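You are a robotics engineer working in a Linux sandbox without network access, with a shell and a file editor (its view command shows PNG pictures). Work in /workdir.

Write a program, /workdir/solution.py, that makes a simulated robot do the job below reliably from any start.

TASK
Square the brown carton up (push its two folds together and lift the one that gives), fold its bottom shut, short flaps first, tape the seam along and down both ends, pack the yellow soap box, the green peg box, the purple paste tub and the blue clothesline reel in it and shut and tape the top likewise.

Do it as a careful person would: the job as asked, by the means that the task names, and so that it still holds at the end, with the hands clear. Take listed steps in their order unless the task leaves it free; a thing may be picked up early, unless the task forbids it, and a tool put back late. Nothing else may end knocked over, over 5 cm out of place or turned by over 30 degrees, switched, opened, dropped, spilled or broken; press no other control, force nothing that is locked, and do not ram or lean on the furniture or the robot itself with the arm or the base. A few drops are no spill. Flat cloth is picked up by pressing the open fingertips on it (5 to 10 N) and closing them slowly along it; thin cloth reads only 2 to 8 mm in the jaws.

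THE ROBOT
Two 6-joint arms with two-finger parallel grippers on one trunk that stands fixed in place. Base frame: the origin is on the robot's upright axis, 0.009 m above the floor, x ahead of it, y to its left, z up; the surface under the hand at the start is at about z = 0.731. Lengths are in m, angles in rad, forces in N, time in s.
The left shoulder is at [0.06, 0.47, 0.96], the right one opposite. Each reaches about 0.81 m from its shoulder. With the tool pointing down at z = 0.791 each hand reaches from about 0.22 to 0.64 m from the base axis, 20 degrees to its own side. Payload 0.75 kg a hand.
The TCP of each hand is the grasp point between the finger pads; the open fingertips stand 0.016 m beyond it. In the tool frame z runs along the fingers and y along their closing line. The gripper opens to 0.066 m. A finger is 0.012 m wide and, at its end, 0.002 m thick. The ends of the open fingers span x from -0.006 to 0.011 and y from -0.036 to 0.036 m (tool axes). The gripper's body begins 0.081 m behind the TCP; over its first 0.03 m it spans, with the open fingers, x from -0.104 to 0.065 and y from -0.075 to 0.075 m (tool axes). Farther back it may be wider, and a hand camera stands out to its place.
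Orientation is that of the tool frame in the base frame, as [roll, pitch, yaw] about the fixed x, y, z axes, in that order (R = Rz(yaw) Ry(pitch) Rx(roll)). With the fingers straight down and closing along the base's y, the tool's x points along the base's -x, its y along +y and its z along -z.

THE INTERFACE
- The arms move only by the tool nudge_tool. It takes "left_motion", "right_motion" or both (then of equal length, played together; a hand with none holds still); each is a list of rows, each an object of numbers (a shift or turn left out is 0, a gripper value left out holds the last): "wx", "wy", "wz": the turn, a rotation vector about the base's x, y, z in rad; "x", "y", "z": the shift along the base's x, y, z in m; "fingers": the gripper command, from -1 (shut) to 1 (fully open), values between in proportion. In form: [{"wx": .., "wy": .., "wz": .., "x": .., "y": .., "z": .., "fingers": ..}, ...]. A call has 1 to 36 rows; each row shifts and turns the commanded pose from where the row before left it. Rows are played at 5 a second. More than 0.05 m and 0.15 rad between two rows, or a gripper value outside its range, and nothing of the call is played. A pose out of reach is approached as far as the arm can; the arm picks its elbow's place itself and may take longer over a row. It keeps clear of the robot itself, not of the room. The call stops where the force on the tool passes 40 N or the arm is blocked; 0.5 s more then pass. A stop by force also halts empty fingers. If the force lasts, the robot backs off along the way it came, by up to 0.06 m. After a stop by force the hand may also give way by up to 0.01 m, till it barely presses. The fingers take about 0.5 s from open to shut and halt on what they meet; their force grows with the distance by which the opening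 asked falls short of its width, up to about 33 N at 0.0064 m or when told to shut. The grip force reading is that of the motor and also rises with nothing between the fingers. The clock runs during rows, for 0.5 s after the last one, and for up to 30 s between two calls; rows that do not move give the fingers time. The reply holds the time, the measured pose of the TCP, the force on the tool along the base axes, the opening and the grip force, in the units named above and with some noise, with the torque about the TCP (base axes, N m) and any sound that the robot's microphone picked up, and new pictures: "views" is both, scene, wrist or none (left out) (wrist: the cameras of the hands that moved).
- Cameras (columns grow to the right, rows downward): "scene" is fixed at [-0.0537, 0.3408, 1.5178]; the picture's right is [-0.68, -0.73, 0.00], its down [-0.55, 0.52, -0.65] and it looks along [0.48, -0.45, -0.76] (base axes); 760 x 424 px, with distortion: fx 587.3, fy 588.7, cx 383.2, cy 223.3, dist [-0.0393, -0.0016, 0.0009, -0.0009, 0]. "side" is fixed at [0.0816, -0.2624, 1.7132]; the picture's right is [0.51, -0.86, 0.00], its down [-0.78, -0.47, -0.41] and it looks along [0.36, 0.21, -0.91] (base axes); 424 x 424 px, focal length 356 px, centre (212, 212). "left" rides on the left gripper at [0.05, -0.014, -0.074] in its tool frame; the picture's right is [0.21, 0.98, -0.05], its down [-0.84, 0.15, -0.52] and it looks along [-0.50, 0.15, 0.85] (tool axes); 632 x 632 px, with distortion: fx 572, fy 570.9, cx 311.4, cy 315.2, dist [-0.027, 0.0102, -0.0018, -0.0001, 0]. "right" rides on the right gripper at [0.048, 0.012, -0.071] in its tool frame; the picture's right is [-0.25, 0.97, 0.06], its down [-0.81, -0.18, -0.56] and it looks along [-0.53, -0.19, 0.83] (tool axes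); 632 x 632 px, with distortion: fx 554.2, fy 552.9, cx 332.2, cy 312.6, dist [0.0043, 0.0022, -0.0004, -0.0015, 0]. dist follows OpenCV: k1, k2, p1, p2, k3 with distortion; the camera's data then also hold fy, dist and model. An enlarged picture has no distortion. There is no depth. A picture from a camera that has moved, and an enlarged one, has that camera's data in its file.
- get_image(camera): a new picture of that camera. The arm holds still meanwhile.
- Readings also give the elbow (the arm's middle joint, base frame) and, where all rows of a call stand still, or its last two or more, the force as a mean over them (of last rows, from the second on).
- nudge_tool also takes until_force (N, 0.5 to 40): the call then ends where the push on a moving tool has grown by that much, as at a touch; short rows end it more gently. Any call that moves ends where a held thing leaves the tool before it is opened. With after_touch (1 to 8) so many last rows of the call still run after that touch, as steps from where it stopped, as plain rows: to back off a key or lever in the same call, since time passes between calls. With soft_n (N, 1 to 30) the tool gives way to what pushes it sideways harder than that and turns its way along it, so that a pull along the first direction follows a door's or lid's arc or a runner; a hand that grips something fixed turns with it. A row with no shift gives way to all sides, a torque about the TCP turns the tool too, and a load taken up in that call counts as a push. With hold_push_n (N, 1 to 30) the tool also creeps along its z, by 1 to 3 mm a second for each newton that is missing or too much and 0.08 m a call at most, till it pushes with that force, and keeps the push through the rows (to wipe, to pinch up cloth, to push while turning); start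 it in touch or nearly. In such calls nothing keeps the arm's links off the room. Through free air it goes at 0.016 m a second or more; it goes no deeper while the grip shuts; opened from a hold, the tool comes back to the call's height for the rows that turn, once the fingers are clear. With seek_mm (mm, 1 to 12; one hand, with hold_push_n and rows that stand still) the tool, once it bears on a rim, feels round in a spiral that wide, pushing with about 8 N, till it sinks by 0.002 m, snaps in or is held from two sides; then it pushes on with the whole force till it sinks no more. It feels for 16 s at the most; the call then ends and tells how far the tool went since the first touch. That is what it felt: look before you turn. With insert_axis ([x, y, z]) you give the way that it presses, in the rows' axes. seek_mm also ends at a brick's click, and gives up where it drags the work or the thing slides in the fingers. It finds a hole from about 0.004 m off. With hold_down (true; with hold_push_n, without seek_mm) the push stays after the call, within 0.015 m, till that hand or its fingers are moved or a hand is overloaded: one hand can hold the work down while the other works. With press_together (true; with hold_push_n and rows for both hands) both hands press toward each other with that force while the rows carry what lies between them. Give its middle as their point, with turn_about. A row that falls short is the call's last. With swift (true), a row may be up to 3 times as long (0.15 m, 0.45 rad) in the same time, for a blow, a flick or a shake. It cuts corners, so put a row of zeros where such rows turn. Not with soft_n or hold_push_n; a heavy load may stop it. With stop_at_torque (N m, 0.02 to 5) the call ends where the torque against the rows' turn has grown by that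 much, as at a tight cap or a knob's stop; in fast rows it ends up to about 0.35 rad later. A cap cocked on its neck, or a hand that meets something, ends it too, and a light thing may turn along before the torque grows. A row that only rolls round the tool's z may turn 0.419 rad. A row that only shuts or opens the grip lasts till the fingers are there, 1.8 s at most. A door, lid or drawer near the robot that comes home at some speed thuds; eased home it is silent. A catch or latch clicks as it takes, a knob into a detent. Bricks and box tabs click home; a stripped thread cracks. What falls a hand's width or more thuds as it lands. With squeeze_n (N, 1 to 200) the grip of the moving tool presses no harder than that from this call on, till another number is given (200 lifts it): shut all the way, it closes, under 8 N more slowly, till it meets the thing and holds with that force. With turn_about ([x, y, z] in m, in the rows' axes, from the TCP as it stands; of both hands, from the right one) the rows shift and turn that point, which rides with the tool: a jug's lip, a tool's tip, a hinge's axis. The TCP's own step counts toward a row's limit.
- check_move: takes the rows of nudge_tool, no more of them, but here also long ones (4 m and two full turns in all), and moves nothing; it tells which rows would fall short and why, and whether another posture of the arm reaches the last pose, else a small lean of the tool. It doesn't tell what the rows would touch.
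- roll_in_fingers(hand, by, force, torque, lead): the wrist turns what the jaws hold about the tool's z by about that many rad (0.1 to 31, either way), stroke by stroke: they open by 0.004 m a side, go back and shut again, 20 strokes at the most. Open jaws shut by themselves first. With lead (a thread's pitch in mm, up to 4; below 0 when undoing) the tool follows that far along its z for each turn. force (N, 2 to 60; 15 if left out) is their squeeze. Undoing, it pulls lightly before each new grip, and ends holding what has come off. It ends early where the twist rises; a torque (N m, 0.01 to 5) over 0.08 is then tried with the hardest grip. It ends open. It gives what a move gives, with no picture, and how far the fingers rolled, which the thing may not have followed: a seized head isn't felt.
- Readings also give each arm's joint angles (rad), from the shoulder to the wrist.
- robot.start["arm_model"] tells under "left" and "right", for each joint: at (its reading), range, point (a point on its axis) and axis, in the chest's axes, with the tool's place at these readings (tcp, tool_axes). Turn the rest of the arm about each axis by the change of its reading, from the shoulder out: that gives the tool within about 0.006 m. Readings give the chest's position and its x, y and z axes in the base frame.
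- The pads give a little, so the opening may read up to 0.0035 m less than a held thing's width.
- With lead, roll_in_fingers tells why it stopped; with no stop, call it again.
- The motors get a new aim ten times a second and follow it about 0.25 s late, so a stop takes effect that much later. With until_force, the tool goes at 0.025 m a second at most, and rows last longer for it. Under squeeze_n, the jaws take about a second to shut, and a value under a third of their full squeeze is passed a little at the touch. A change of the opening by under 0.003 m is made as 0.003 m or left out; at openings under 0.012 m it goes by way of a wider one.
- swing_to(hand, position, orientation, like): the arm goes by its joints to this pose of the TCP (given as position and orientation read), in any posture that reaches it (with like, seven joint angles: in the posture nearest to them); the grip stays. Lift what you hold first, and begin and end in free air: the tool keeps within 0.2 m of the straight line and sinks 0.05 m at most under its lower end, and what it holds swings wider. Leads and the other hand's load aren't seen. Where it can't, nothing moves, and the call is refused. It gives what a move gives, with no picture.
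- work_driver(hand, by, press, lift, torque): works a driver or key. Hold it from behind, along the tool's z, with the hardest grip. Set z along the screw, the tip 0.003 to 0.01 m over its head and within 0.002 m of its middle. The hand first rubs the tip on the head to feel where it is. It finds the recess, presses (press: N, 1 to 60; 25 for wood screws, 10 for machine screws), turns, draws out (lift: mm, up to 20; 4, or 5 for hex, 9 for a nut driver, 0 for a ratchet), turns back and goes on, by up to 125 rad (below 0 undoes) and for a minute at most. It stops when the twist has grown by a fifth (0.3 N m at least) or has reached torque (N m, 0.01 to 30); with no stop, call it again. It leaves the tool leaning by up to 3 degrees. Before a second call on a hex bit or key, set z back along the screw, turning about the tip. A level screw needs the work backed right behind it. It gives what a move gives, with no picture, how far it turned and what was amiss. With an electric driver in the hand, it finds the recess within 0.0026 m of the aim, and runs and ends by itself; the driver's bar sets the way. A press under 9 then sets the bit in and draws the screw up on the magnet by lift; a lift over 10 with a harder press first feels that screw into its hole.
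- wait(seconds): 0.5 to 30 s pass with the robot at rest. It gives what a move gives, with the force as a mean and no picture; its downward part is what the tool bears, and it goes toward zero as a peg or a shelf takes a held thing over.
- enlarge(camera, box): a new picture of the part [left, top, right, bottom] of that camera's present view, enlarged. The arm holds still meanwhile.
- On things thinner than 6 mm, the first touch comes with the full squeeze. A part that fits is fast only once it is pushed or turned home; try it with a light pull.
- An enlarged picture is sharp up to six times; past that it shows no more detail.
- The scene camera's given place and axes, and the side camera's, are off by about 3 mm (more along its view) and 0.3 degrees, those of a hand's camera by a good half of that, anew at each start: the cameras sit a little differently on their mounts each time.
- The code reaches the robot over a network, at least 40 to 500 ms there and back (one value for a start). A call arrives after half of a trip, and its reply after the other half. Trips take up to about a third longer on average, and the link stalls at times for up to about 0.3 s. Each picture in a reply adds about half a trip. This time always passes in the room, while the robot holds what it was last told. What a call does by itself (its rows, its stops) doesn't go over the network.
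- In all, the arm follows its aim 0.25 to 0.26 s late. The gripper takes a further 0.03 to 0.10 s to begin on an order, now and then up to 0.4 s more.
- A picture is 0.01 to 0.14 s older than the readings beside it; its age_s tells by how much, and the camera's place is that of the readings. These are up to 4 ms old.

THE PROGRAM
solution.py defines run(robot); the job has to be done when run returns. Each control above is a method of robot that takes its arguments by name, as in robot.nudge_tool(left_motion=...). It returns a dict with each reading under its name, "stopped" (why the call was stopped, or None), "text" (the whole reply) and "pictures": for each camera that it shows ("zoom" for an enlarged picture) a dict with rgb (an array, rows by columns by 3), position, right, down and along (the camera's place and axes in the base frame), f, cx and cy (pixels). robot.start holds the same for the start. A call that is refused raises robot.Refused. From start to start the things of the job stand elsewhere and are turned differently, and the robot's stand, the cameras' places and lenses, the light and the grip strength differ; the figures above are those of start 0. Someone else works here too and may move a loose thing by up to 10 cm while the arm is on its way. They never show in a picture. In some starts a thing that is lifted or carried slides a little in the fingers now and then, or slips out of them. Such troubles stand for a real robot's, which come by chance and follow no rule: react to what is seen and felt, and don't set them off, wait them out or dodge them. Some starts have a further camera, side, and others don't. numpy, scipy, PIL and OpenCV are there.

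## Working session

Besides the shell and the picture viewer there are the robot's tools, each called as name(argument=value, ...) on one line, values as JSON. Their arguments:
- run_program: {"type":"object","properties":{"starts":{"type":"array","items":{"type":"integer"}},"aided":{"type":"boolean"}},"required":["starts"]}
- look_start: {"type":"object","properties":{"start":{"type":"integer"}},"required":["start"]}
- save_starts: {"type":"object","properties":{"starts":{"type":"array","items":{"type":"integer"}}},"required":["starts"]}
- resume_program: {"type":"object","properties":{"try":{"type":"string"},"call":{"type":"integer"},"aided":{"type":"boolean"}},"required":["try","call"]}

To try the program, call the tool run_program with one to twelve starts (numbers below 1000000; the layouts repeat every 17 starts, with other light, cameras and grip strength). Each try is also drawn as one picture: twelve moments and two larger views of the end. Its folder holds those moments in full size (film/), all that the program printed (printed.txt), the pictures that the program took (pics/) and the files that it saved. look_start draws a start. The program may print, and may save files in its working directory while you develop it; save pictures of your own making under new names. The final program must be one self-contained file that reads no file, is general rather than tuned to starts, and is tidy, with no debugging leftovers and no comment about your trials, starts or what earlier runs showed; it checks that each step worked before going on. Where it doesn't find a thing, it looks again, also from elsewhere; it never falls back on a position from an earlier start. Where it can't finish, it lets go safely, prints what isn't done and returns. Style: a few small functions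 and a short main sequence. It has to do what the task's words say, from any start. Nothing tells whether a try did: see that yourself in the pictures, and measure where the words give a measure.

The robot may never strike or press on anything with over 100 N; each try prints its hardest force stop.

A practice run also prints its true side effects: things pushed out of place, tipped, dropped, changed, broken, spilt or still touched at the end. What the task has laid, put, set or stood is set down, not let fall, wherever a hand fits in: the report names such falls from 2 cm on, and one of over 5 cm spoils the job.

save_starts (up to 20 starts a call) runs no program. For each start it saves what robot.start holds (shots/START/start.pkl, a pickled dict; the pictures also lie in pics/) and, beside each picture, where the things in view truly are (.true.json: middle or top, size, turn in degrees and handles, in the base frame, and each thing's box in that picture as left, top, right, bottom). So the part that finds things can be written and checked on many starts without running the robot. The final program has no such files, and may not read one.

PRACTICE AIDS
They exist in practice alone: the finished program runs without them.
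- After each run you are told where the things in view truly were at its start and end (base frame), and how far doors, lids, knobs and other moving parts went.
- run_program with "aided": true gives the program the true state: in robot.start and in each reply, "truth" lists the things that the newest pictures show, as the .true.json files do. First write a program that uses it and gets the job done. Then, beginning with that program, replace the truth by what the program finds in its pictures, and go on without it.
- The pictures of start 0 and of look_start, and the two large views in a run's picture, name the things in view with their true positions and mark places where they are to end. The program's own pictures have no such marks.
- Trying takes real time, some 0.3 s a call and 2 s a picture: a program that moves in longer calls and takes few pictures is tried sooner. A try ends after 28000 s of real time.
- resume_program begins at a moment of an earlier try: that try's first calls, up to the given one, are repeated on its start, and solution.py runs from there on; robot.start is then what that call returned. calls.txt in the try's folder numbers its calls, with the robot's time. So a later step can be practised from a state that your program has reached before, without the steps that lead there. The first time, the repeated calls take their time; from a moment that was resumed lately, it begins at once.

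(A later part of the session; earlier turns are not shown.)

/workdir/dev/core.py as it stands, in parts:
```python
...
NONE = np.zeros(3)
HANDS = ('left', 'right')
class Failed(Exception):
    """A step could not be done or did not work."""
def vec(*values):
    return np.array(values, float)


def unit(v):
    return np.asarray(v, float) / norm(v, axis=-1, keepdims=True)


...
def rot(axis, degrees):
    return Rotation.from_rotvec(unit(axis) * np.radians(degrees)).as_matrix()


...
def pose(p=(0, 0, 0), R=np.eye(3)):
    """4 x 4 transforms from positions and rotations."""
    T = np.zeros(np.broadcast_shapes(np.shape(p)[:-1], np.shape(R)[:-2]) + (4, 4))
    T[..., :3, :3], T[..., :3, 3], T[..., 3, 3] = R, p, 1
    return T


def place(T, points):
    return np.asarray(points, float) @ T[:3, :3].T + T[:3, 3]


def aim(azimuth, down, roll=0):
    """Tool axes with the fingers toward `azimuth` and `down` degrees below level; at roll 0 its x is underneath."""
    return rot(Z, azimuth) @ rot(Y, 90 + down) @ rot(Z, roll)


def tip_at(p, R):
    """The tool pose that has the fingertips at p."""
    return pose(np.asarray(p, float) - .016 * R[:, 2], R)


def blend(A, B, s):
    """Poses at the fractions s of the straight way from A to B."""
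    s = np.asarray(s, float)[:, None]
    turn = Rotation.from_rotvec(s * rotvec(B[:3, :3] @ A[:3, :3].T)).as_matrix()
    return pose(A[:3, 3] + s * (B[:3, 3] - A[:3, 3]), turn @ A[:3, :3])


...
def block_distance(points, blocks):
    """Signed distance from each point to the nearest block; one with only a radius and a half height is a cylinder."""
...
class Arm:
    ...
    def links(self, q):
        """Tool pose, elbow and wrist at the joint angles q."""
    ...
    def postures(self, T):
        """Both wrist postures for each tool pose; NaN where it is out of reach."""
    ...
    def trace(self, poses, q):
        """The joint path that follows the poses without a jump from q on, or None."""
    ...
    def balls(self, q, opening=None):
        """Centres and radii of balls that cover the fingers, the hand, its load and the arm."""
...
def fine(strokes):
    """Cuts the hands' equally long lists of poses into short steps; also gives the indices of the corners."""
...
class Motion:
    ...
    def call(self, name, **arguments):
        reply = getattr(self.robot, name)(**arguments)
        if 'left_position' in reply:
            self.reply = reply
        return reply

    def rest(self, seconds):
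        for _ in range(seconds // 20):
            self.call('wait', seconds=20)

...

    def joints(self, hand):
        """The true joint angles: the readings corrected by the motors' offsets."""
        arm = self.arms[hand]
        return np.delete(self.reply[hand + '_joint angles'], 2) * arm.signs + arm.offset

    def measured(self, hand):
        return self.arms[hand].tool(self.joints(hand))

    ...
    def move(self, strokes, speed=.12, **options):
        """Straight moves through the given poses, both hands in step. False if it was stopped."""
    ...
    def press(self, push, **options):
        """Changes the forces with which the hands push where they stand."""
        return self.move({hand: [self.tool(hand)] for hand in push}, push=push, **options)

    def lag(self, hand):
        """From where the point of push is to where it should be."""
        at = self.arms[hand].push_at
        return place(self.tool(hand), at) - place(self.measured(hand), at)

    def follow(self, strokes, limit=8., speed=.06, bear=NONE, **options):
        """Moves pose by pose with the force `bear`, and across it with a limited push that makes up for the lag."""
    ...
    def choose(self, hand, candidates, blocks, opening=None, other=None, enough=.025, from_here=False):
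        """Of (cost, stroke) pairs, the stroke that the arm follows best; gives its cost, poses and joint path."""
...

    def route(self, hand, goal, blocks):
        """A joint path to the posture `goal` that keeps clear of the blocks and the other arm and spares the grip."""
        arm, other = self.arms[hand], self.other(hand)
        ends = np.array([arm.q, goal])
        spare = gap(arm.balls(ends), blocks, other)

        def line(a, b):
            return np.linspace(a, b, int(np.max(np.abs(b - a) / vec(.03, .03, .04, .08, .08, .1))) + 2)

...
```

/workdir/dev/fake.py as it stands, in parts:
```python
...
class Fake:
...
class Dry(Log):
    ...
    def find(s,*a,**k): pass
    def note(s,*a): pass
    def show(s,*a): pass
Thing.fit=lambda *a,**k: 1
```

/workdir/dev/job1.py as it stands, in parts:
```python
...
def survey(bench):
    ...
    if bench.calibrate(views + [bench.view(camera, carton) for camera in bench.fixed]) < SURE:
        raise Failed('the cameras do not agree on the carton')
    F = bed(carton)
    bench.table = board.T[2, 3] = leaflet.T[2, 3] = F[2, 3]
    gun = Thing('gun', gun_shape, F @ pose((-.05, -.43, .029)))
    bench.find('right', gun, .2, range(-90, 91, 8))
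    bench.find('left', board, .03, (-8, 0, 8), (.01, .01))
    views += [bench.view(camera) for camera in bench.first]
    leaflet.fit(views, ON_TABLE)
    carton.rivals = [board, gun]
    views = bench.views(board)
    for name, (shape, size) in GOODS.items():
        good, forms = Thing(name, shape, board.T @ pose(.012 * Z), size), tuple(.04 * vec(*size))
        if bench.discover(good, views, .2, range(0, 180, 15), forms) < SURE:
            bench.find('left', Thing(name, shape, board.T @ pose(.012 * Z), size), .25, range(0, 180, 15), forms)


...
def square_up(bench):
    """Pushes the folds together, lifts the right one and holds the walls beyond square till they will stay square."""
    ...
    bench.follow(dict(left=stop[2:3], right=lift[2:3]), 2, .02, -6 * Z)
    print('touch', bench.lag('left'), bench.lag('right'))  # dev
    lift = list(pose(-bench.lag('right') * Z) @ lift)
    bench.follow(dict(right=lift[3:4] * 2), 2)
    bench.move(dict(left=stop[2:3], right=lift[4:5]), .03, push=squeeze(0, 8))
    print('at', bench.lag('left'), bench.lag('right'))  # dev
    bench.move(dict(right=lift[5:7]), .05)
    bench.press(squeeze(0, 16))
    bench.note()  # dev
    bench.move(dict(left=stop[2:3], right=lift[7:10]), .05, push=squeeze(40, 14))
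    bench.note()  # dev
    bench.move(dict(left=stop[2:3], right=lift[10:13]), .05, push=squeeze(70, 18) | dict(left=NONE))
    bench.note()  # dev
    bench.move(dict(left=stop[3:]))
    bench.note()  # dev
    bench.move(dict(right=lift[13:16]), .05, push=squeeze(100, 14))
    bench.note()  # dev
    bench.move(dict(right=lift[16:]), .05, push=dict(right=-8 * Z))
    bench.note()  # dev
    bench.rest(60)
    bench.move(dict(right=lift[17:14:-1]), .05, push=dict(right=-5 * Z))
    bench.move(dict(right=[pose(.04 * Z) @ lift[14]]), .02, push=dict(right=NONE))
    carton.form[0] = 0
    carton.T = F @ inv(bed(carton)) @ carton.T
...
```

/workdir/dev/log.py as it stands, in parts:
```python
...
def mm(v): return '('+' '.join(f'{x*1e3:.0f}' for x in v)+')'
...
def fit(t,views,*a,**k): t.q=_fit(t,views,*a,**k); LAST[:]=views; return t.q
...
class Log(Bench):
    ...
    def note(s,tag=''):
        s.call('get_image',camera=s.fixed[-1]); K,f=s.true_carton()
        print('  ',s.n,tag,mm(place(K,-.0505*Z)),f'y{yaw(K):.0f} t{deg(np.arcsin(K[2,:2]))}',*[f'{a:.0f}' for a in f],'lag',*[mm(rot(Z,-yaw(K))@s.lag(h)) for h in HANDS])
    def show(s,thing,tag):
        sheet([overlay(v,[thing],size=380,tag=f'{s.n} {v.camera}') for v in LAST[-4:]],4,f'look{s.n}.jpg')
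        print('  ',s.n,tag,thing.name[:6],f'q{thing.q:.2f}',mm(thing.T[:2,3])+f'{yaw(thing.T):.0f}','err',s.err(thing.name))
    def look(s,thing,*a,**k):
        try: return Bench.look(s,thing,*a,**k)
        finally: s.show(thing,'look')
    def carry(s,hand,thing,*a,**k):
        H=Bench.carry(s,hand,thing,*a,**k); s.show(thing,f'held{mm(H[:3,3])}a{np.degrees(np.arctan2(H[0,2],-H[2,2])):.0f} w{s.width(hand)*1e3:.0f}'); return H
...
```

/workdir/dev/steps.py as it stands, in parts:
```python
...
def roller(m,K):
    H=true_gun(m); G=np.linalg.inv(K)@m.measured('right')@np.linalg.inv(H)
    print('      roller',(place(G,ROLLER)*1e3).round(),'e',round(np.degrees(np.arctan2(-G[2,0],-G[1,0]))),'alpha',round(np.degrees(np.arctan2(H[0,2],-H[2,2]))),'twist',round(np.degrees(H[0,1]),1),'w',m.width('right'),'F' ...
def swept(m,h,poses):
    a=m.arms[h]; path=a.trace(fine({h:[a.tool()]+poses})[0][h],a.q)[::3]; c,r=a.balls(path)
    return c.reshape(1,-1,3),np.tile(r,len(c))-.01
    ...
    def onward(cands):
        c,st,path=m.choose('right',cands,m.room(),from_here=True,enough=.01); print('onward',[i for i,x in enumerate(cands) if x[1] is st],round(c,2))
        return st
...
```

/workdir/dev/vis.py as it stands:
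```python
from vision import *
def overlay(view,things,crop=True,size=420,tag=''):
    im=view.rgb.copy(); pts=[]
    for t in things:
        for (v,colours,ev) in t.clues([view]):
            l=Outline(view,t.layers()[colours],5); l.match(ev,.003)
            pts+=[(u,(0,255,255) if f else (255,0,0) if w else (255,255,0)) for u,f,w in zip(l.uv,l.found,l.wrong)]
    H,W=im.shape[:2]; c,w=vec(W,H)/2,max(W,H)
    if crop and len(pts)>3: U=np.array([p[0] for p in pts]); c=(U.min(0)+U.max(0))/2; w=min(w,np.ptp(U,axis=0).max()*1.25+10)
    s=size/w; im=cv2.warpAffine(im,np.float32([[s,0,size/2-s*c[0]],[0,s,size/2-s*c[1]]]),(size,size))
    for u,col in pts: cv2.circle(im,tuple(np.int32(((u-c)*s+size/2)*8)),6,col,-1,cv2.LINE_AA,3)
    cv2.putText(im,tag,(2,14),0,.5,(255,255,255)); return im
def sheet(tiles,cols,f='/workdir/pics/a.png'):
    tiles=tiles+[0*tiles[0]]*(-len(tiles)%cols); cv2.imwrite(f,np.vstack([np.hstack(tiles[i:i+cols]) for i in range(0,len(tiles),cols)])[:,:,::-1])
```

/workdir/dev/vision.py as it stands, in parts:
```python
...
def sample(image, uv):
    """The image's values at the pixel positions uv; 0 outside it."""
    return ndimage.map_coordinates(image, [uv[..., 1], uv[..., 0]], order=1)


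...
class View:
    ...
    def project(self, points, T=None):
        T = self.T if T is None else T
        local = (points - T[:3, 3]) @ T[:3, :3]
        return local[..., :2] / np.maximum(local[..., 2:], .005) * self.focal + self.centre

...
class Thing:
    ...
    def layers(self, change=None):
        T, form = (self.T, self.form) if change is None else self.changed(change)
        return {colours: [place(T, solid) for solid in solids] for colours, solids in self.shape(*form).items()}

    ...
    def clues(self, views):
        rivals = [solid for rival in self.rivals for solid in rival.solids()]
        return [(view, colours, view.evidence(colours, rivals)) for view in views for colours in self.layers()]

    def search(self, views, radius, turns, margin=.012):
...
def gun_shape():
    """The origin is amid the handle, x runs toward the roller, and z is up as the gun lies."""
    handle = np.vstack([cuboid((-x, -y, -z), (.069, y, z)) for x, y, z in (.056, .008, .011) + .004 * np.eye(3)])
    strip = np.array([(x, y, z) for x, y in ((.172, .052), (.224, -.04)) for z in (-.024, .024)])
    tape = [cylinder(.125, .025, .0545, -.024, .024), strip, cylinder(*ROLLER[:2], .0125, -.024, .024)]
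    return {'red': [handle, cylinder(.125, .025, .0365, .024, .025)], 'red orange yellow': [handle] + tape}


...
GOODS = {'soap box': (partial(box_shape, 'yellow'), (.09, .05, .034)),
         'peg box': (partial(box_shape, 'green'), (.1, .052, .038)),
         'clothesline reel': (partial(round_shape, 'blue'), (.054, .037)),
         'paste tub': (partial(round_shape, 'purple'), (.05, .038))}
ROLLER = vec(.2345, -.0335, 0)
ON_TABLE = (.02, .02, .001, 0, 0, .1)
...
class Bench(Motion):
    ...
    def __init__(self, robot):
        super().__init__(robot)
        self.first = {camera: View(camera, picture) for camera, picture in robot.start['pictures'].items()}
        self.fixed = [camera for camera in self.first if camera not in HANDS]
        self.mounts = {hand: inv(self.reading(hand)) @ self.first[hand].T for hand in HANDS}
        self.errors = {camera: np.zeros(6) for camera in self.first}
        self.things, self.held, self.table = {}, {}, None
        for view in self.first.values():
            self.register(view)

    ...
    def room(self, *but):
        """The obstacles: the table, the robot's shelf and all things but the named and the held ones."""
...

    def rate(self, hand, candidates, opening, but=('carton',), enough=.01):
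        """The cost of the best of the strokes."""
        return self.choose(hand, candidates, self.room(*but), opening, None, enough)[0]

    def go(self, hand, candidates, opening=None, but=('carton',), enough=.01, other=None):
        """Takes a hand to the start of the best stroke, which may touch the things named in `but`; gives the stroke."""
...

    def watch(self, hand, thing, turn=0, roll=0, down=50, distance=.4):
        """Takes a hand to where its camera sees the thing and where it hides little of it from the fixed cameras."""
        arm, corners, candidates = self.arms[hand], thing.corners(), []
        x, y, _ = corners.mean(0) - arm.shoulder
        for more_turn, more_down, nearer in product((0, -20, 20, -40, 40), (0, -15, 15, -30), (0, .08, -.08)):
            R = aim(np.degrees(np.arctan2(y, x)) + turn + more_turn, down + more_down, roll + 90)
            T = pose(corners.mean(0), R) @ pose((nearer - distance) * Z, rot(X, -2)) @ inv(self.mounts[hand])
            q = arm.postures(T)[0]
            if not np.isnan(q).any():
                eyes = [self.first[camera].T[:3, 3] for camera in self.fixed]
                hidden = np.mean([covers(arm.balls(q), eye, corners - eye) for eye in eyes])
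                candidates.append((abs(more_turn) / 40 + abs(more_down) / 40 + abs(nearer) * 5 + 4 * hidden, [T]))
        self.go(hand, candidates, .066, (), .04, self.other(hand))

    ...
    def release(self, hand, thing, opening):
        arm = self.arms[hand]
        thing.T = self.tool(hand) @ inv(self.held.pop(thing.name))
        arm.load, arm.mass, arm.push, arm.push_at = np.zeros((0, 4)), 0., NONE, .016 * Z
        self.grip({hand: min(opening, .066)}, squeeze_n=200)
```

View /workdir/pics/a.png

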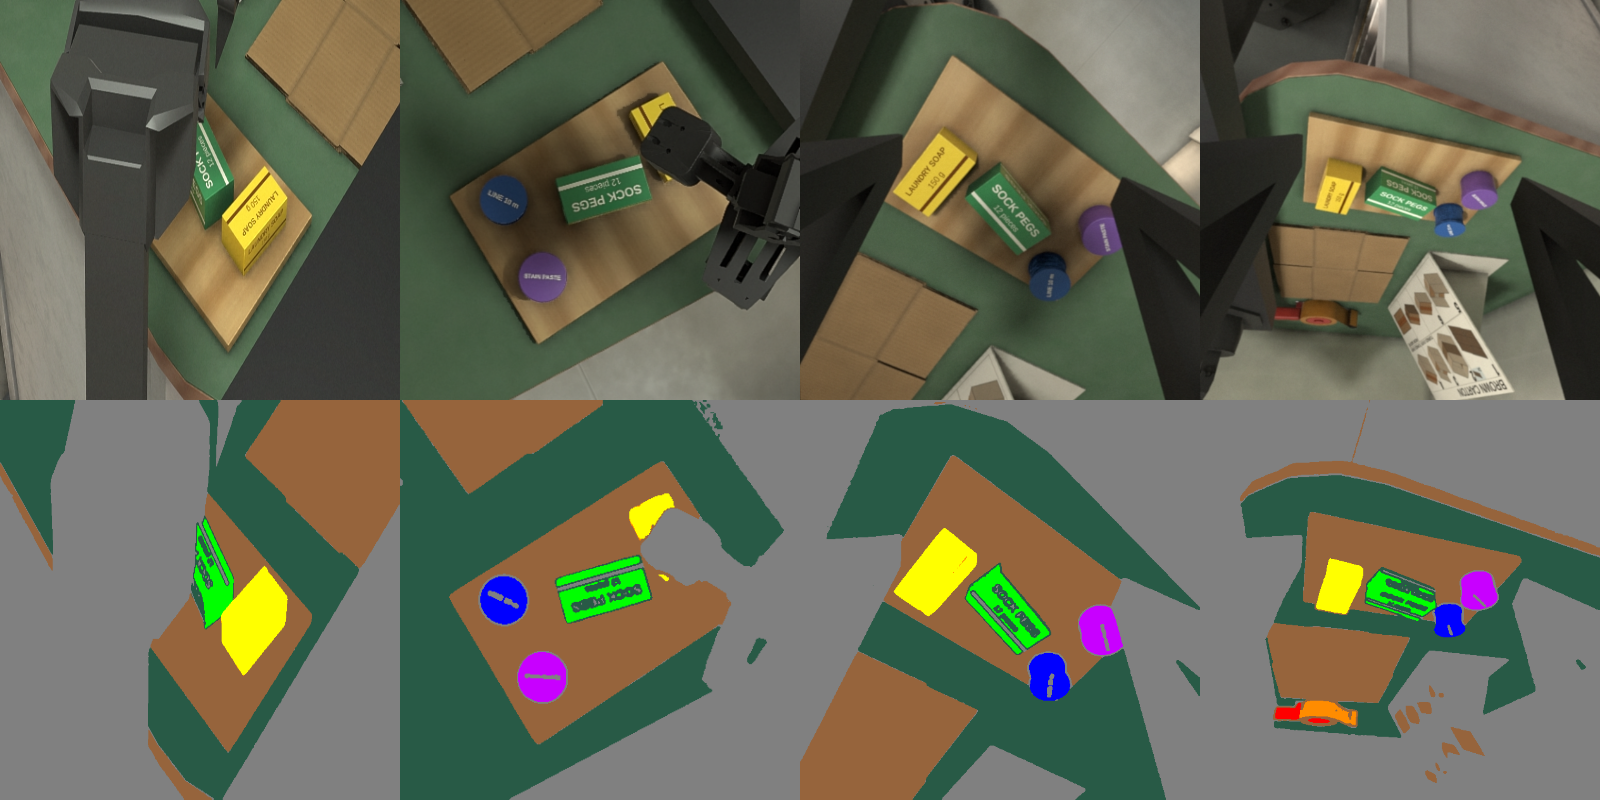

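```bash
cd /workdir/dev && cat > /tmp/p.py <<'E'
s=open('vision.py').read()
s=s.replace('''        return [(view, colours, view.evidence(colours, rivals)) for view in views for colours in self.layers()]
''','''        clues = [(view, colours, view.evidence(colours, rivals)) for view in views for colours in self.layers()]
        for view, _, evidence in clues if self.name in GOODS else ():
            lettering = int(.005 * view.focal[0] / norm(self.T[:3, 3] - view.T[:3, 3])) * 2 + 1
            evidence[:] = cv2.morphologyEx(evidence, cv2.MORPH_CLOSE, np.ones((lettering, lettering)))
        return clues
''')
s=s.replace("self.things, self.held, self.table = {}, {}, None","self.things, self.held, self.table, self.edge = {}, {}, None, None")
s=s.replace('''    def rate(self''','''    def map_table(self, views):
        """Finds the table's edge from its colour and from the things that stand on it."""
        grid = np.insert(np.dstack(np.mgrid[.1:.9:.01, -1:.6:.01]), 2, self.table, 2)
        bare = sum(sample(view.evidence('table'), view.project(grid)) for view in views) > 0
        points = [grid[ndimage.binary_opening(bare, iterations=3)]] + [thing.corners() for thing in self.things.values()]
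        self.edge = cv2.convexHull(np.float32(np.vstack(points)[:, :2]))

    def crowding(self, thing, enough):
        """The cost of a thing's standing over the table's edge or near to something else."""
        corners = thing.corners()
        points = np.vstack([corners, (corners + np.roll(corners, 2, 0)) / 2])
        inside = min(cv2.pointPolygonTest(self.edge, corner[:2], True) for corner in corners)
        return 300 * (max(0, -inside) + max(0, enough - block_distance(points, self.room(thing.name)[1:]).min()))

    def best_place(self, thing, places, costs):
        """Of (cost, pose) pairs, the pose of the thing at which the sum of what `costs` yields is least."""
        now, best = thing.T, (np.inf, None)
        for total, thing.T in sorted(places, key=lambda p: p[0]):
            terms = costs(thing.T)
            while total < best[0] and (term := next(terms, None)) is not None:
                total += term
            best = min(best, (total, thing.T), key=lambda b: b[0])
        if best[1] is not None: thing.T = best[1]; print('   place', thing.name[:6], (thing.T[:2, 3] * 1e3).round(), round(np.degrees(np.arctan2(thing.T[1, 0], thing.T[0, 0]))), round(best[0], 1), np.round(list(costs(thing.T)), 1))  # dev
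        thing.T = now
        if best[1] is None:
            raise Failed(f'there is no place for the {thing.name}')
        return best[1]

    def rate(self''')
open('vision.py','w').write(s)
s=open('job1.py').read()
s=s.replace("    leaflet.fit(views, ON_TABLE)\n","    leaflet.fit(views, ON_TABLE)\n    bench.map_table(views)\n")
import re
s=s.replace("    bench.note()  # dev\n","").replace("    bench.move(dict(left=stop[3:]))\n","    bench.move(dict(left=stop[3:]))\n    bench.note()  # dev\n")
s=re.sub(r"    print\('(touch|at)'.*\n","",s)
open('job1.py','w').write(s)
s=open('fake.py').read().replace("    def joints(s","        s.edge=cv2.convexHull(np.float32(np.vstack([t.corners() for t in s.things.values()]+[place(F,[(0,-.8,0),(.5,-.8,0),(.5,.3,0),(-.13,.3,0)])])[:,:2]))\n    def joints(s")
open('fake.py','w').write(s)
E
python3 /tmp/p.py; cat > job2.py <<'E'
from job1 import *

# ---------------------------------------------------------------- folding the flaps

FAR, LEFT, NEAR, RIGHT = range(4)
ON_FLAPS, ON_BOTTOM = .187, .105


def flap(K, which, angle):
    """A flap's frame: x points outward, y along the hinge and z along the flap."""
    return K @ pose(R=rot(Z, 90 * which)) @ pose((.12, 0, -.004) if which % 2 else (.085, 0, 0), rot(Y, -angle))


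def see_carton(bench, *flaps):
    """Looks at the standing carton, whose flaps should be at the given angles; gives its pose."""
    carton = bench.things['carton']
    carton.form[1:1 + len(flaps)] = flaps
    bench.look(carton, (3, 8, 8, 8, 8))
    return carton.T


def push_strokes(K, side):
    """The edge of the lower pad pushes a short flap down."""
    def stroke(turn, roll):
        poses = []
        for angle, off in [(0, .035)] + [(a, .003) for a in (0, 0, 8, 16, 24, 32, 40, 50, 60, 70, 80, 90, 96, 75, 50)] + [(40, .03)]:
            R = K[:3, :3] @ aim(turn - 90 * side, min(35, 28 + .7 * angle), roll)
            poses.append(tip_at(place(flap(K, 2 - side, angle), (off, -.038 * side, .064)) + .02 * R[:, 1] * np.sign(R[2, 1]), R))
        return poses
    return [(abs(turn) / 20, stroke(turn, roll)) for turn, roll in product((0, -15, 15), (90, -90))]


def crease_strokes(K):
    """The jaws straddle the right wall and squeeze its flap against it."""
    way = ((0, 100), (8, 50), (13, 30), (19, 12), (19, -2), (20, -14), (20, -23), (19, -30), (16, -33), (13, -36), (13, -38),
           (13, -38), (22, -25), (22, 100))
    return [(abs(tilt - 5) / 5, [K @ tip_at(vec(24, y - 122, z - 4) / 1000, rot(Y, -25) @ rot(X, -tilt) @ aim(90, 90, 90)) for y, z in way])
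            for tilt in (5, 15, -5)]


def turn_strokes(K, side):
    """The fingers pinch the end of a long flap and turn it down."""
    def stroke(down, roll):
        T = tip_at((0, .097, .072 - down * 2e-4), aim(-90, down, roll))
        poses = [flap(K, 1 - side, angle) @ T for angle in (0, 10, 20, 30, 40, 50, 60, 70, 78, 80, 59 - 9 * side)]
        return [poses[0] @ pose(-.05 * Z)] + poses + [poses[-1] @ pose(-.05 * Z)]
    return [(abs(down - 10) / 10, stroke(down, roll)) for down, roll in product((-10, 0, 10, 20), (0, 180))]


def seam_strokes(K):
    """The open left fingers come down astride the seam."""
    return [(abs(turn) / 10 + abs(down - 40) / 10,
             [K @ tip_at((0, .07, z), aim(turn - 90, down)) for z in (.1, .07, .06, .045, .03, .015, .006)])
            for turn, down in product((0, -15, 15, -30), (25, 33, 40, 50))]


def crease(bench, K):
    """Folds the right short flap over so far and so long that it stays down."""
    stroke = bench.go('right', crease_strokes(K), .066)
    bench.move(dict(right=stroke[1:2]))
    for part, opening in ((stroke[2:6], .044), (stroke[6:9], .026)):
        bench.follow(dict(right=part))
        bench.grip(dict(right=opening))
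    bench.follow(dict(right=stroke[9:-2]))
    bench.note('deep')  # dev
    bench.rest(60)
    bench.grip(dict(right=.066))
    bench.move(dict(right=stroke[-2:-1]), push=dict(right=NONE))
    bench.move(dict(right=stroke[-1:]))


def turn_down(bench, K, hand):
    """Turns a long flap nearly shut and keeps hold of it; gives the rest of the stroke."""
    stroke = bench.go(hand, turn_strokes(K, bench.arms[hand].side), .04)
    bench.follow({hand: stroke[1:2] * 2}, 3)
    bench.grip({hand: 0})
    bench.press({hand: bench.arms[hand].push - 2 * Z})
    bench.follow({hand: stroke[2:-2]}, 4)
    return stroke[-2:]


def fold_shut(bench):
    """Folds the upper flaps shut, the short ones first, and leaves the left hand holding the seam down."""
    K = see_carton(bench)
    strokes = {hand: bench.go(hand, push_strokes(K, arm.side), .04) for hand, arm in bench.arms.items()}
    bench.move({hand: strokes[hand][1:2] for hand in HANDS}, .05)
    bench.follow({hand: strokes[hand][2:-3] for hand in HANDS})
    bench.note('short')  # dev
    bench.rest(20)
    bench.move(dict(right=strokes['right'][-3:-1]), .05, push=dict(right=NONE))
    bench.move(dict(right=strokes['right'][-1:]), .05)
    bench.leave('right', K, (0, -.03, .04))
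    crease(bench, see_carton(bench, 0, 95, 0, 55))
    near = turn_down(bench, see_carton(bench, 0, 95, 0, 95), 'right')
    bench.leave('left', K, (0, 0, .02), (0, .13, .03))
    far = turn_down(bench, see_carton(bench, 0, 90, 80), 'left')
    bench.rest(60)
    bench.move(dict(left=far[:1], right=near[:1]), .06, push=dict(left=NONE))
    bench.grip(dict(left=.03))
    bench.move(dict(left=far[1:]))
    hold = bench.go('left', seam_strokes(see_carton(bench, 48, 90, 68)), .066)
    bench.follow(dict(left=hold[1:5]))
    bench.press(dict(right=NONE))
    bench.grip(dict(right=.016))
    bench.move(dict(right=near[1:]), .06)
    bench.follow(dict(left=hold[5:]), 10)
    bench.press(dict(left=-10 * Z))
    see_carton(bench, 90, 90, 90)


# ---------------------------------------------------------------- taping

GUN_GRIP = pose((.046, 0, -.005), rot(Y, -34) @ aim(0, 90))
GUN_NOSE = vec(.245, -.02, -.029)


def gun_strokes(G, held):
    """The fingers come down on the handle, and the gun is stood on its nose, so that it does not swivel in them."""
    home = unit(vec(.06, -.47, G[2, 3]) - place(G, GUN_NOSE))

    def stroke(back, top):
        poses = [pose(home * back * a / top + a * 1e-4 * Z) @ G @ pose(GUN_NOSE, rot(Y, a)) @ pose(-GUN_NOSE) @ held
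                 for a in np.linspace(0, top, 6)]
        return [pose(.095 * Z) @ poses[0]] + poses + [pose(.03 * Z) @ poses[-1]]
    return [(5 * back + (45 - top) / 10, stroke(back, top)) for back, top in product((0, .1, .2, .3), (45, 30))]


def gun_poses(K, held, places):
    """Tool poses from the roller's place on the carton and the gun's elevation, swing and lean."""
    def tool(y, z, elevation, swing=0, x=0, lean=0):
        R = rot(Z, swing) @ rot(Y, -lean) @ rot(X, elevation) @ np.transpose([-Y, Z, -X])
        return K @ pose((x, y, z), R) @ pose(-ROLLER) @ held
    return [tool(*numbers) for numbers in places]


def right_end_strokes(K, held):
    return [((83 - e) / 3 - swing / 6, gun_poses(K, held, [(y, z, e, swing) for y, z in (
        (-.16, .035), (-.16, -.028), (-.124, .052 - e * .001), (-.124, -.013), (-.124, 0), (-.14, .024))]))
        for e, swing in product((83, 80, 76, 72), (0, -4, -8, -12))]


def top_strokes(K, held):
    way = [(-.106, .028)] + [(y, .0145) for y in (-.106, -.07, -.035, 0, .035, .07, .1, .124)]
    return [((80 - e) / 6, gun_poses(K, held, [(y, z, np.interp(y, (-.11, 0, .07, .124), (e, 86, 86, 66))) for y, z in way]))
            for e in (80, 74, 68)]


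def left_end_strokes(K, held):
    way = ((.134, .02, 52), (.143, .002, 37), (.125, .002, 37), (.125, -.022, 37), (.125, -.046, 37), (.139, -.052, 56),
           (.165, -.045, 56), (.15, .06, 75))
    return [((swing + 2) / 3 + lean / 8, gun_poses(K, held, [(y, z, e, swing, .002 * (swing + 2), lean * (e < 50)) for y, z, e in way]))
            for swing, lean in product((-2, 0, 2, 4, 7), (0, 5, 10))]


def steady_strokes(K):
    """The left fingers press on the far edge of the carton."""
    return [(abs(down - 40) / 20, [K @ tip_at((.066, y, z), aim(turn - 90, down, roll)) for z in (.03, .004)])
            for y, turn, down, roll in product((.09, .06, .03), (0, -15, -30), (20, 30, 45), (45, 90, 135))]


def hold_gun(bench):
    return bench.carry('right', bench.things['gun'], .4, (.12, .015, 0), ROLLER)


def take_gun(bench):
    gun = bench.things['gun']
    stroke = bench.approach('right', gun, lambda: gun_strokes(gun.T, GUN_GRIP), .042)
    bench.follow(dict(right=[pose(.005 * Z) @ stroke[1]] * 2), 3)
    bench.grip(dict(right=.033))
    bench.move(dict(right=stroke[1:2]), .025)
    bench.grip(dict(right=0))
    hold_gun(bench)
    bench.press(dict(right=NONE))
    bench.move(dict(right=stroke[2:]), .08)


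def put_gun(bench, G):
    stroke = bench.go('right', [(cost, poses[:0:-1]) for cost, poses in gun_strokes(G, hold_gun(bench))], but=(), enough=-.003)
    bench.move(dict(right=[pose(.004 * Z) @ T for T in stroke[1:]]), .06)
    bench.follow(dict(right=stroke[-1:]), 2, .03, -4 * Z)
    bench.release('right', bench.things['gun'], .042)
    bench.leave('right', G, (-.01, 0, .1))
    bench.look(bench.things['gun'])


def run_tape(bench):
    """Runs the gun up the right end, along the seam and down the left end, while the left hand steadies the carton."""
    def roll(force, poses):
        bench.follow(dict(right=poses), 3, .04, K[:3, :3] @ force)
        bench.roller(K)  # dev

    K, held = bench.things['carton'].T, hold_gun(bench)
    bench.go('right', right_end_strokes(K, held))
    held = hold_gun(bench)
    end = bench.onward('right', right_end_strokes(K, held))
    bench.move(dict(right=end[:2]))
    roll(8.5 * Y, end[2:3] + end[2:5])
    bench.move(dict(right=end[5:]), .05, push=dict(right=NONE))
    top = bench.onward('right', top_strokes(K, hold_gun(bench)))
    bench.follow(dict(right=top[:1] * 2), 3)
    roll(-4.5 * Z, top[1:2] * 2)
    top = list(pose(-bench.lag('right') * Z) @ top)
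    roll(-4.5 * Z, top[2:4])
    bench.leave('left', K, (0, 0, .04), (.12, .15, .1))
    roll(-4.5 * Z, top[4:7])
    K = see_carton(bench)
    end = bench.onward('right', left_end_strokes(K, hold_gun(bench)))
    steady = bench.go('left', steady_strokes(K), .01, enough=.025, other=bench.swept('right', top[7:] + end[:-1]))
    bench.follow(dict(left=steady[1:]), 3)
    bench.press(dict(left=bench.arms['left'].push - 14 * Z))
    roll(-4.5 * Z, top[7:])
    bench.move(dict(right=end[:1]), .05, push=dict(right=NONE))
    bench.follow(dict(right=end[1:2]), 2, .05)
    roll(-4.5 * Y, end[2:3] + end[2:5])
    bench.move(dict(right=end[5:6]), .05, push=dict(right=NONE))
    bench.move(dict(right=end[6:7]), .05)
    bench.leave('left', K, (0, 0, .04), (.12, .15, .1))
    bench.move(dict(right=end[7:]), .08)


# ---------------------------------------------------------------- standing the carton up and turning it over

def raise_strokes(K, site):
    """The right hand pinches the upper bottom flap of the lying carton and carries the carton upright to the site."""
    middles = blend(K @ pose(-.0505 * Z, rot(Y, 90)), site @ pose(-.0505 * Z), (.1, .3, .6, .9, 1, 1))
    way = [pose((*M[:2, 3], site[2, 3] - ON_FLAPS + up + rot(Y, angle)[0] @ (.089, 0, .1365)), M[:3, :3] @ rot(Y, angle - 90 + sag))
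           @ pose(.0505 * Z) for M, angle, up, sag in zip(middles, (20, 45, 70, 90, 90, 90), (.01, .02, .03, .03, .025, 0), (0, 2, 3, 0, 0, 0))]

    def stroke(y, slant, roll):
        T = tip_at((.002, y, .05 + slant * 2e-4), aim(-90, 90 + slant, roll))
        poses = [pose(-.012 * Z) @ flap(K, FAR, -20) @ T] + [flap(W, FAR, 0) @ T for W in way]
        return [poses[0] @ pose(-.06 * Z)] + poses + [poses[-1] @ pose(-.05 * Z)]
    return [(abs(y) * 20, stroke(y, slant, roll))
            for (y, slant), roll in product(((.04, -25), (0, 0), (0, 25), (-.04, 45), (-.065, 60), (-.085, 80)), (0, 180))]


def flip_strokes(K, site, side):
    """The hands clamp the carton by its ends; the right one rolls it over, and the left one is its pivot."""
    start, end = K @ pose(-.064 * Z), site @ pose(-.039 * Z)
    way = blend(start, end, np.linspace(0, 1, 7))
    way[:, 2, 3] = K[2, 3]

    def grip(out, tilt, roll):
        return tip_at((0, side * (.122 + out), 0), aim(-90 * side, tilt, roll))

    def stroke(roll):
        return ([pose(.08 * Z) @ start @ grip(.03, 14, roll), start @ grip(.03, 14, roll), start @ grip(0, 14, roll)]
                + [T @ grip(0, 0 if roll else 7, roll * (1 - i / 6)) for i, T in enumerate(way)]
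                + [pose(up * Z) @ end @ grip(out, 14, 0) for up, out in ((.02, 0), (0, 0), (0, .025), (.1, .03))])
    return [(0, stroke(roll)) for roll in ((0,) if side > 0 else (180, -180))]


def sites(bench, height):
    """Poses for the carton, the cheaper the better both arms reach round it."""
    return [(10 * np.hypot(x - .39, y + .21) + abs(yaw - 55 - 180 * y) / 10, pose((x, y, bench.table + height), rot(Z, yaw)))
            for x, y, yaw in product(np.arange(.33, .48, .03), np.arange(-.3, -.08, .03), range(0, 40, 5))]


def working_costs(bench, K):
    """The costs of shutting and taping the carton where it stands at K."""
    for strokes in (left_end_strokes, right_end_strokes, top_strokes):
        yield bench.rate('right', strokes(K, GUN_GRIP), .026, ('carton', 'gun'))
    yield bench.rate('right', crease_strokes(K), .066)
    for hand, strokes in product(HANDS, (push_strokes, turn_strokes)):
        yield bench.rate(hand, strokes(K, bench.arms[hand].side), .04, ('carton', *GOODS))


def stand_up(bench):
    """Stands the carton bottom up and square where the arms can work on it."""
    def costs(K):
        yield bench.crowding(carton, .025)
        yield from working_costs(bench, K)
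        yield bench.rate('right', raise_strokes(lying, K), .05)
        yield bench.rate('right', gun_strokes(bench.things['gun'].T, GUN_GRIP), .042, ('gun',), 0)
        for hand, arm in bench.arms.items():
            yield bench.rate(hand, [(0, poses[:10]) for _, poses in flip_strokes(K, K, arm.side)], .025, ('carton', 'gun'))

    carton = bench.things['carton']
    lying = carton.T
    site = bench.best_place(carton, sites(bench, ON_FLAPS), costs)
    stroke = bench.approach('right', carton, lambda: raise_strokes(carton.T, site), .05)
    bench.move(dict(right=stroke[1:2]), .06)
    bench.grip(dict(right=0))
    bench.move(dict(right=stroke[2:-2]), .07)
    carton.T = pose(.02 * Z) @ site
    bench.watch('left', carton, down=60)
    bench.look(carton, (3, 4), (.02, .02, .01, .05, .05, .1))
    level = pose((*carton.T[:2, 3], site[2, 3]), rot(Z, np.degrees(np.arctan2(-carton.T[0, 1], carton.T[1, 1]))))
    grip = inv(level) @ stroke[-2]
    tipped = site @ pose((-.087, 0, -ON_FLAPS - .002), rot(Y, -4)) @ pose((.087, 0, ON_FLAPS))
    bench.move(dict(right=[pose(.015 * Z) @ tipped @ grip, tipped @ grip]), .04)
    carton.T = tipped
    for _ in range(4):
        bench.look(carton, (3, 4), (.02, .02, .005, .02, .03, .1))
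        if abs(carton.form[0]) < 1:
            break
        grip = pose(-np.clip(carton.form[0], -6, 6) * .003 * Y) @ grip
        bench.move(dict(right=[tipped @ grip]), .03)
    bench.move(dict(right=[site @ grip]), .03)
    bench.grip(dict(right=.05))
    bench.leave('right', bench.tool('right'), (0, 0, -.05))
    carton.T = site
    see_carton(bench, 0)


def tape_bottom(bench):
    """Tapes the bottom and lays the gun where it is out of the way of the hand that turns the carton over."""
    def costs(G):
        yield bench.crowding(gun, .03)
        yield bench.rate('right', flip_strokes(K, pose((ON_BOTTOM - ON_FLAPS) * Z) @ K, -1), .05, enough=.025)
        yield bench.rate('right', gun_strokes(G, GUN_GRIP), .042, ('gun',), 0)

    gun, K = bench.things['gun'], bench.things['carton'].T
    gun.home = gun.T
    aside = bench.best_place(gun, [(5 * np.hypot(x, y), pose((x, y, 0)) @ gun.T)
                                   for x, y in product(np.arange(-.15, .16, .05), np.arange(-.2, .01, .05))], costs)
    take_gun(bench)
    run_tape(bench)
    put_gun(bench, aside)


def tape_top(bench):
    take_gun(bench)
    run_tape(bench)
    put_gun(bench, bench.things['gun'].home)


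def turn_over(bench):
    def costs(site):
        yield bench.crowding(carton, .015)
        for hand, arm in bench.arms.items():
            yield bench.rate(hand, flip_strokes(K, site, arm.side), .025)
        yield from working_costs(bench, site)

    def both(first, last):
        return {hand: strokes[hand][first:last] for hand in HANDS}

    def clamp(T, down=0):
        return {hand: -10 * arm.side * T[:3, 1] - down * Z for hand, arm in bench.arms.items()}

    carton, K = bench.things['carton'], see_carton(bench)
    shut, upright = carton.form, vec(-carton.form[0], 0, 0, 0, 0, 90)
    carton.form = upright
    site = bench.best_place(carton, sites(bench, ON_BOTTOM), costs)
    carton.form = shut
    strokes = {hand: bench.go(hand, flip_strokes(K, site, arm.side), .05 * (hand == 'right')) for hand, arm in bench.arms.items()}
    bench.move(both(1, 2))
    bench.follow({hand: blend(*strokes[hand][1:3], (.8, 1)) for hand in HANDS}, 2)
    bench.press(clamp(K))
    bench.move(both(3, 4), .06)
    bench.move(both(4, 10), .08, push=clamp(site))
    bench.note('180')  # dev
    bench.move(both(10, 11), .08)
    bench.move(both(11, 12), .03, push=clamp(site, 2))
    bench.press(dict(left=NONE, right=NONE))
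    bench.move(both(12, 14), .08)
    carton.T, carton.form = site, upright
    see_carton(bench)
E
cat > /tmp/p.py <<'E'
s=open('core.py').read()
s=s.replace('''    def lag(self, hand):''','''    def leave(self, hand, T, *shifts):
        """Ends a hand's push and moves it away by the shifts, which are given in the axes of T."""
        if self.arms[hand].push.any():
            self.press({hand: NONE})
        self.move({hand: [pose(T[:3, :3] @ shift) @ self.tool(hand) for shift in shifts]})

    def lag(self, hand):''')
s=s.replace('''    def route(self''','''    def swept(self, hand, poses):
        """The balls that an arm fills on its way through the poses."""
        arm = self.arms[hand]
        path = arm.trace(fine({hand: [arm.tool()] + poses})[0][hand], arm.q)
        centres, radii = arm.balls(arm.q if path is None else path[::3])
        return centres.reshape(1, -1, 3), np.tile(radii, len(centres)) - .01

    def route(self''')
open('core.py','w').write(s)
s=open('vision.py').read()
s=s.replace('''    def watch(self''','''    def onward(self, hand, candidates):
        """The best of the strokes on the carton that the hand can go straight on to."""
        stroke = self.choose(hand, candidates, self.room('carton'), enough=.01, from_here=True)[1]
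        if stroke is None:
            raise Failed(f'the {hand} hand cannot reach its work')
        return stroke

    def approach(self, hand, thing, strokes, opening):
        """Goes to the start of one of the strokes() on a thing, and again if the thing is then seen elsewhere."""
        for _ in range(4):
            stroke, before = self.go(hand, strokes(), opening, (thing.name,), .003), thing.T
            if self.look(thing) < .01:
                return list(thing.T @ inv(before) @ stroke)
        raise Failed(f'the {thing.name} does not stay in its place')

    def watch(self''')
open('vision.py','w').write(s)
s=open('log.py').read()
s=s.replace("    def show(s","""    def roller(s,K):
        s.call('get_image',camera='right'); t=s.T['red tape gun']; G=s.measured('right')@inv(s.held['gun']); h,c=place(inv(G),t['handles'][0]),place(inv(G),t['centre']); d=c-h-vec(.0936,.0165,0)
        D=pose(h,Rotation.from_rotvec((0,-d[2]/.0936,d[1]/.0936)).as_matrix()); print('  ',s.n,'roller',mm(place(inv(K)@G,ROLLER)),'true',mm(place(inv(K)@G@D,ROLLER)))
    def show(s""")
open('log.py','w').write(s)
s=open('fake.py').read().replace("    def note(s,*a): pass\n","    def note(s,*a): pass\n    def roller(s,*a): pass\n")
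open('fake.py','w').write(s)
E
python3 /tmp/p.py; cat > t6.py <<'E'
from fake import *
from job2 import *
import sys,traceback,time
for n in map(int,sys.argv[1:]):
    b=Dry(Fake(n)); t=time.time(); print(n,end='')
    try:
        for f in (square_up,stand_up,fold_shut,tape_bottom,turn_over): f(b)
    except Failed as e: print('FAILED',e,[f'{f.name}:{f.lineno}' for f in traceback.extract_tb(e.__traceback__)[1:]])
    print('   ',round(time.time()-t),'s')
E
python3 t6.py 5 4 11
```

```text
5FAILED there is no place for the carton ['stand_up:280', 'best_place:355']
    18 s
4   place carton [ 420. -120.] 25 13.9 [0.  5.2 0.8 0.1 0.1 0.9 0.1 0.1 0.1 3.3 1.2 0.1 0.1]
   place gun [ 665. -469.] 31 2.0 [0.  0.8 1.2]
   place carton [ 420. -120.] 25 9.9 [0.  0.7 0.3 4.  1.7 0.1 0.1 0.8 0.1 0.  0.3]
    10 s
11   place carton [ 420. -210.] 15 24.3 [ 8.7  2.5  0.8  0.1  0.   0.1  0.1  0.   0.   0.4 11.   0.1  0. ]
   place gun [ 506. -827.] -35 3.0 [0.  0.6 1.1]
   place carton [ 420. -210.] 15 12.8 [6.3 2.1 0.1 1.3 2.  0.1 0.1 0.2 0.1 0.1 0.1]
    18 s
```

```bash
cd /workdir/dev && cat > t5.py <<'E'
from fake import *
from job2 import *
def info(b,h,c,w,but=('carton',),e=.003):
    r,st,path=b.choose(h,c,b.room(*but),w,None,e); a=b.arms[h]
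    return f"{r:5.1f}"+(f"#{[i for i,x in enumerate(c) if x[1] is st][0]:<2} g{gap(a.balls(path,w),b.room(*but)).min()*1e3:3.0f} r{norm(a.links(path)[2]-a.shoulder,axis=1).max():.3f} q5 {np.abs(path[:,4]).min():.2f}-{np.abs(path[:,4]).max():.2f}" if st else ' '*28)
if __name__=='__main__':
  for n in range(17):
    b=Dry(Fake(n)); square_up(b); c=b.things['carton']
    print(f'{n:2}',info(b,'right',gun_strokes(b.things['gun'].T,GUN_GRIP),.042,('carton','gun')),'|',info(b,'right',raise_strokes(c.T,pose((.39,-.21,b.table+ON_FLAPS),rot(Z,17))),.05))
  b=Dry(Fake(5)); square_up(b); c=b.things['carton']
  for k in (4,5): print(b.arms['right'].postures(np.array(raise_strokes(c.T,pose((.39,-.21,b.table+ON_FLAPS),rot(Z,17)))[k][1]))[:,0].round(2))
E
python3 t5.py
```

```text
 0   0.1#0  g 10 r0.396 q5 0.74-1.20 |   0.1#3  g 37 r0.572 q5 1.08-1.73
 1   0.1#0  g 10 r0.546 q5 0.74-1.56 |   0.1#3  g 45 r0.579 q5 1.04-1.78
 2   4.9#6  g  3 r0.282 q5 0.16-1.41 |   0.1#3  g 45 r0.580 q5 0.90-1.80
 3   0.1#0  g 10 r0.524 q5 0.61-1.50 |   0.1#3  g 43 r0.574 q5 0.99-1.75
 4   1.2#4  g 10 r0.573 q5 0.64-1.71 |   0.4#5  g 45 r0.551 q5 0.52-1.57
 5   inf                             |   0.1#3  g 45 r0.577 q5 1.03-1.78
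 6   inf                             |   0.1#3  g 45 r0.578 q5 1.17-1.76
 7   0.1#0  g 10 r0.553 q5 0.72-1.60 |   0.2#3  g 45 r0.581 q5 0.71-1.81
 8   inf                             |   0.1#3  g 45 r0.577 q5 1.02-1.77
 9   inf                             |   0.1#3  g 45 r0.576 q5 1.16-1.76
10   inf                             |   0.1#3  g 45 r0.578 q5 1.00-1.78
11  11.0#0  g 10 r0.521 q5 0.07-1.54 |   0.1#3  g 45 r0.575 q5 1.01-1.76
12   3.0#0  g-11 r0.376 q5 0.52-1.26 |   2.6#3  g -9 r0.574 q5 0.98-1.75
13   0.1#0  g 10 r0.426 q5 0.51-1.34 |   0.1#3  g 45 r0.578 q5 1.02-1.78
14   0.9#2  g 10 r0.492 q5 0.36-1.49 |   0.1#3  g 45 r0.580 q5 0.78-1.80
15   0.1#0  g 10 r0.472 q5 0.69-1.37 |   0.1#3  g 45 r0.576 q5 1.03-1.76
16   inf                             |   0.1#3  g 45 r0.577 q5 0.95-1.77
[[ 1.47  0.14  2.35 -1.8   1.   -2.09]
 [ 1.31  0.27  2.24 -1.96  0.92 -2.03]
 [ 1.19  0.04  2.22 -1.89  0.73 -2.3 ]
 [ 0.84 -0.07  1.85 -0.26  0.54  2.34]
 [ 0.55  0.2   1.37  0.32  1.16  1.83]
 [ 0.44  0.47  1.08  0.43  1.52  1.74]
 [ 0.42  0.44  1.13  0.43  1.51  1.68]
 [ 0.42  0.45  1.21  0.44  1.44  1.65]
 [ 0.38  0.44  1.07  0.43  1.59  1.67]]
[[ 1.47  0.14  2.35 -1.8   1.    1.05]
 [ 1.31  0.27  2.24 -1.96  0.92  1.11]
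 [ 1.19  0.04  2.22 -1.89  0.73  0.84]
 [ 0.84 -0.07  1.85 -0.26  0.54 -0.81]
 [ 0.55  0.2   1.37  0.32  1.16 -1.32]
 [ 0.44  0.47  1.08  0.43  1.52 -1.4 ]
 [ 0.42  0.44  1.13  0.43  1.51 -1.46]
 [ 0.42  0.45  1.21  0.44  1.44 -1.49]
 [ 0.38  0.44  1.07  0.43  1.59 -1.47]]
```

```bash
cd /workdir/dev && cat > /tmp/p.py <<'E'
s=open('job2.py').read()
a=s.index("GUN_NOSE ="); b=s.index("def gun_poses")
s=s[:a]+'''

def gun_strokes(G, held):
    """The fingers come down on the handle. Lifted level, the gun would swivel in them, so it is tipped on the table."""
    corners = np.vstack(gun_shape()['red orange yellow']) - .005 * Z
    inward = unit(vec(*Arm('right').shoulder[:2], G[2, 3]) - G[:3, 3])

    def stroke(back, way):
        turns = [pose(held[:3, 3], rot(rot(Z, way) @ Y, angle)) @ pose(-held[:3, 3]) for angle in range(0, 41, 8)]
        poses = [pose(inward * back * i / 5 - (place(T, corners)[:, 2].min() + .029) * Z) @ G @ T @ held for i, T in enumerate(turns)]
        return [pose(.095 * Z) @ poses[0]] + poses + [pose(.04 * Z) @ poses[-1]]
    return [(5 * abs(back) + abs(way) / 60, stroke(back, way)) for back, way in product((0, .1, -.1), (0, 30, -30, 60, -60))]


'''+s[b:]
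open('job2.py','w').write(s)
s=open('t5.py').read(); s=s[:s.index("    b=Dry")]+'''    b=Dry(Fake(n)); print(f'{n:2}',info(b,'right',gun_strokes(b.things['gun'].T,GUN_GRIP),.042,('carton','gun')),mm(b.things['gun'].T[:2,3]),round(yaw(b.things['gun'].T)))
'''
open('t5.py','w').write(s)
E
python3 /tmp/p.py; python3 t5.py
```

```text
 0   0.2#0  g 10 r0.368 q5 0.75-1.10 (326 -659) 55
 1   0.1#0  g 10 r0.495 q5 0.74-1.35 (485 -558) 55
 2   3.7#3  g 10 r0.381 q5 0.19-1.08 (387 -540) -28
 3   0.1#0  g 10 r0.465 q5 0.61-1.29 (439 -592) 42
 4   1.1#3  g 10 r0.558 q5 0.62-0.88 (665 -469) 31
 5   6.8#1  g 10 r0.389 q5 0.09-1.15 (367 -486) -10
 6   1.2#1  g 10 r0.329 q5 0.33-1.17 (290 -476) -30
 7   0.1#0  g 10 r0.499 q5 0.72-1.38 (450 -661) 38
 8   6.4#2  g 10 r0.355 q5 0.10-1.18 (318 -505) 0
 9   2.7#3  g -5 r0.286 q5 0.52-1.19 (252 -498) -55
10   7.9#4  g-30 r0.295 q5 0.51-1.23 (204 -611) 0
11   6.6#3  g 10 r0.364 q5 0.09-0.97 (356 -627) -35
12   2.9#0  g-11 r0.320 q5 0.52-1.13 (171 -687) 5
13   0.1#0  g 10 r0.365 q5 0.51-1.19 (344 -445) -55
14   0.4#0  g 10 r0.505 q5 0.36-1.43 (467 -562) 20
15   0.1#0  g 10 r0.425 q5 0.70-1.22 (385 -641) 45
16   5.6#3  g 10 r0.272 q5 0.13-0.80 (317 -529) -3
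```

```bash
cd /workdir/dev && cat > /tmp/p.py <<'E'
s=open('job2.py').read()
s=s.replace('''def gun_poses(''','''def grasp_strokes(G):
    return [(cost + steeper / 8, stroke) for steeper in (0, 8, 16) for cost, stroke in gun_strokes(G, GUN_GRIP @ pose(R=rot(Y, steeper)))]


def gun_poses(''')
s=s.replace("gun_strokes(gun.T, GUN_GRIP)","grasp_strokes(gun.T)").replace("gun_strokes(bench.things['gun'].T, GUN_GRIP)","grasp_strokes(bench.things['gun'].T)")
open('job2.py','w').write(s)
s=open('t5.py').read().replace("gun_strokes(b.things['gun'].T,GUN_GRIP)","grasp_strokes(b.things['gun'].T)").replace("range(17)","(2,5,8,9,11,12,16)")
open('t5.py','w').write(s)
E
python3 /tmp/p.py; python3 t5.py; python3 - <<'E'
from fake import *
tiles=[]
for n,cam in ((11,'side'),(5,'side'),(12,'scene'),(2,'scene')):
    b=Dry(Fake(n)); v=b.first[cam]; im=cv2.resize(v.rgb,None,fx=2,fy=2)
    for y in (-.5,-.55,-.6,-.65): cv2.circle(im,tuple(np.int32(v.project(vec(.178,y,.835))*2)),3,(255,0,0),-1)
    u=np.int32(v.project(vec(.178,-.55,.835))*2); tiles.append(cv2.convertScaleAbs(cv2.getRectSubPix(im,(360,360),tuple(map(float,u))),alpha=1.8))
sheet(tiles,4)
E
```

```text
 2   2.8#30 g  9 r0.480 q5 0.26-1.63 (387 -540) -28
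 5   4.8#30 g  9 r0.455 q5 0.16-1.57 (367 -486) -10
 8   6.4#2  g 10 r0.355 q5 0.10-1.18 (318 -505) 0
 9   2.3#15 g  1 r0.312 q5 0.30-1.28 (252 -498) -55
11   4.0#30 g  9 r0.479 q5 0.20-1.61 (356 -627) -35
12   2.9#0  g-11 r0.320 q5 0.52-1.13 (171 -687) 5
16   5.6#3  g 10 r0.272 q5 0.13-0.80 (317 -529) -3
```

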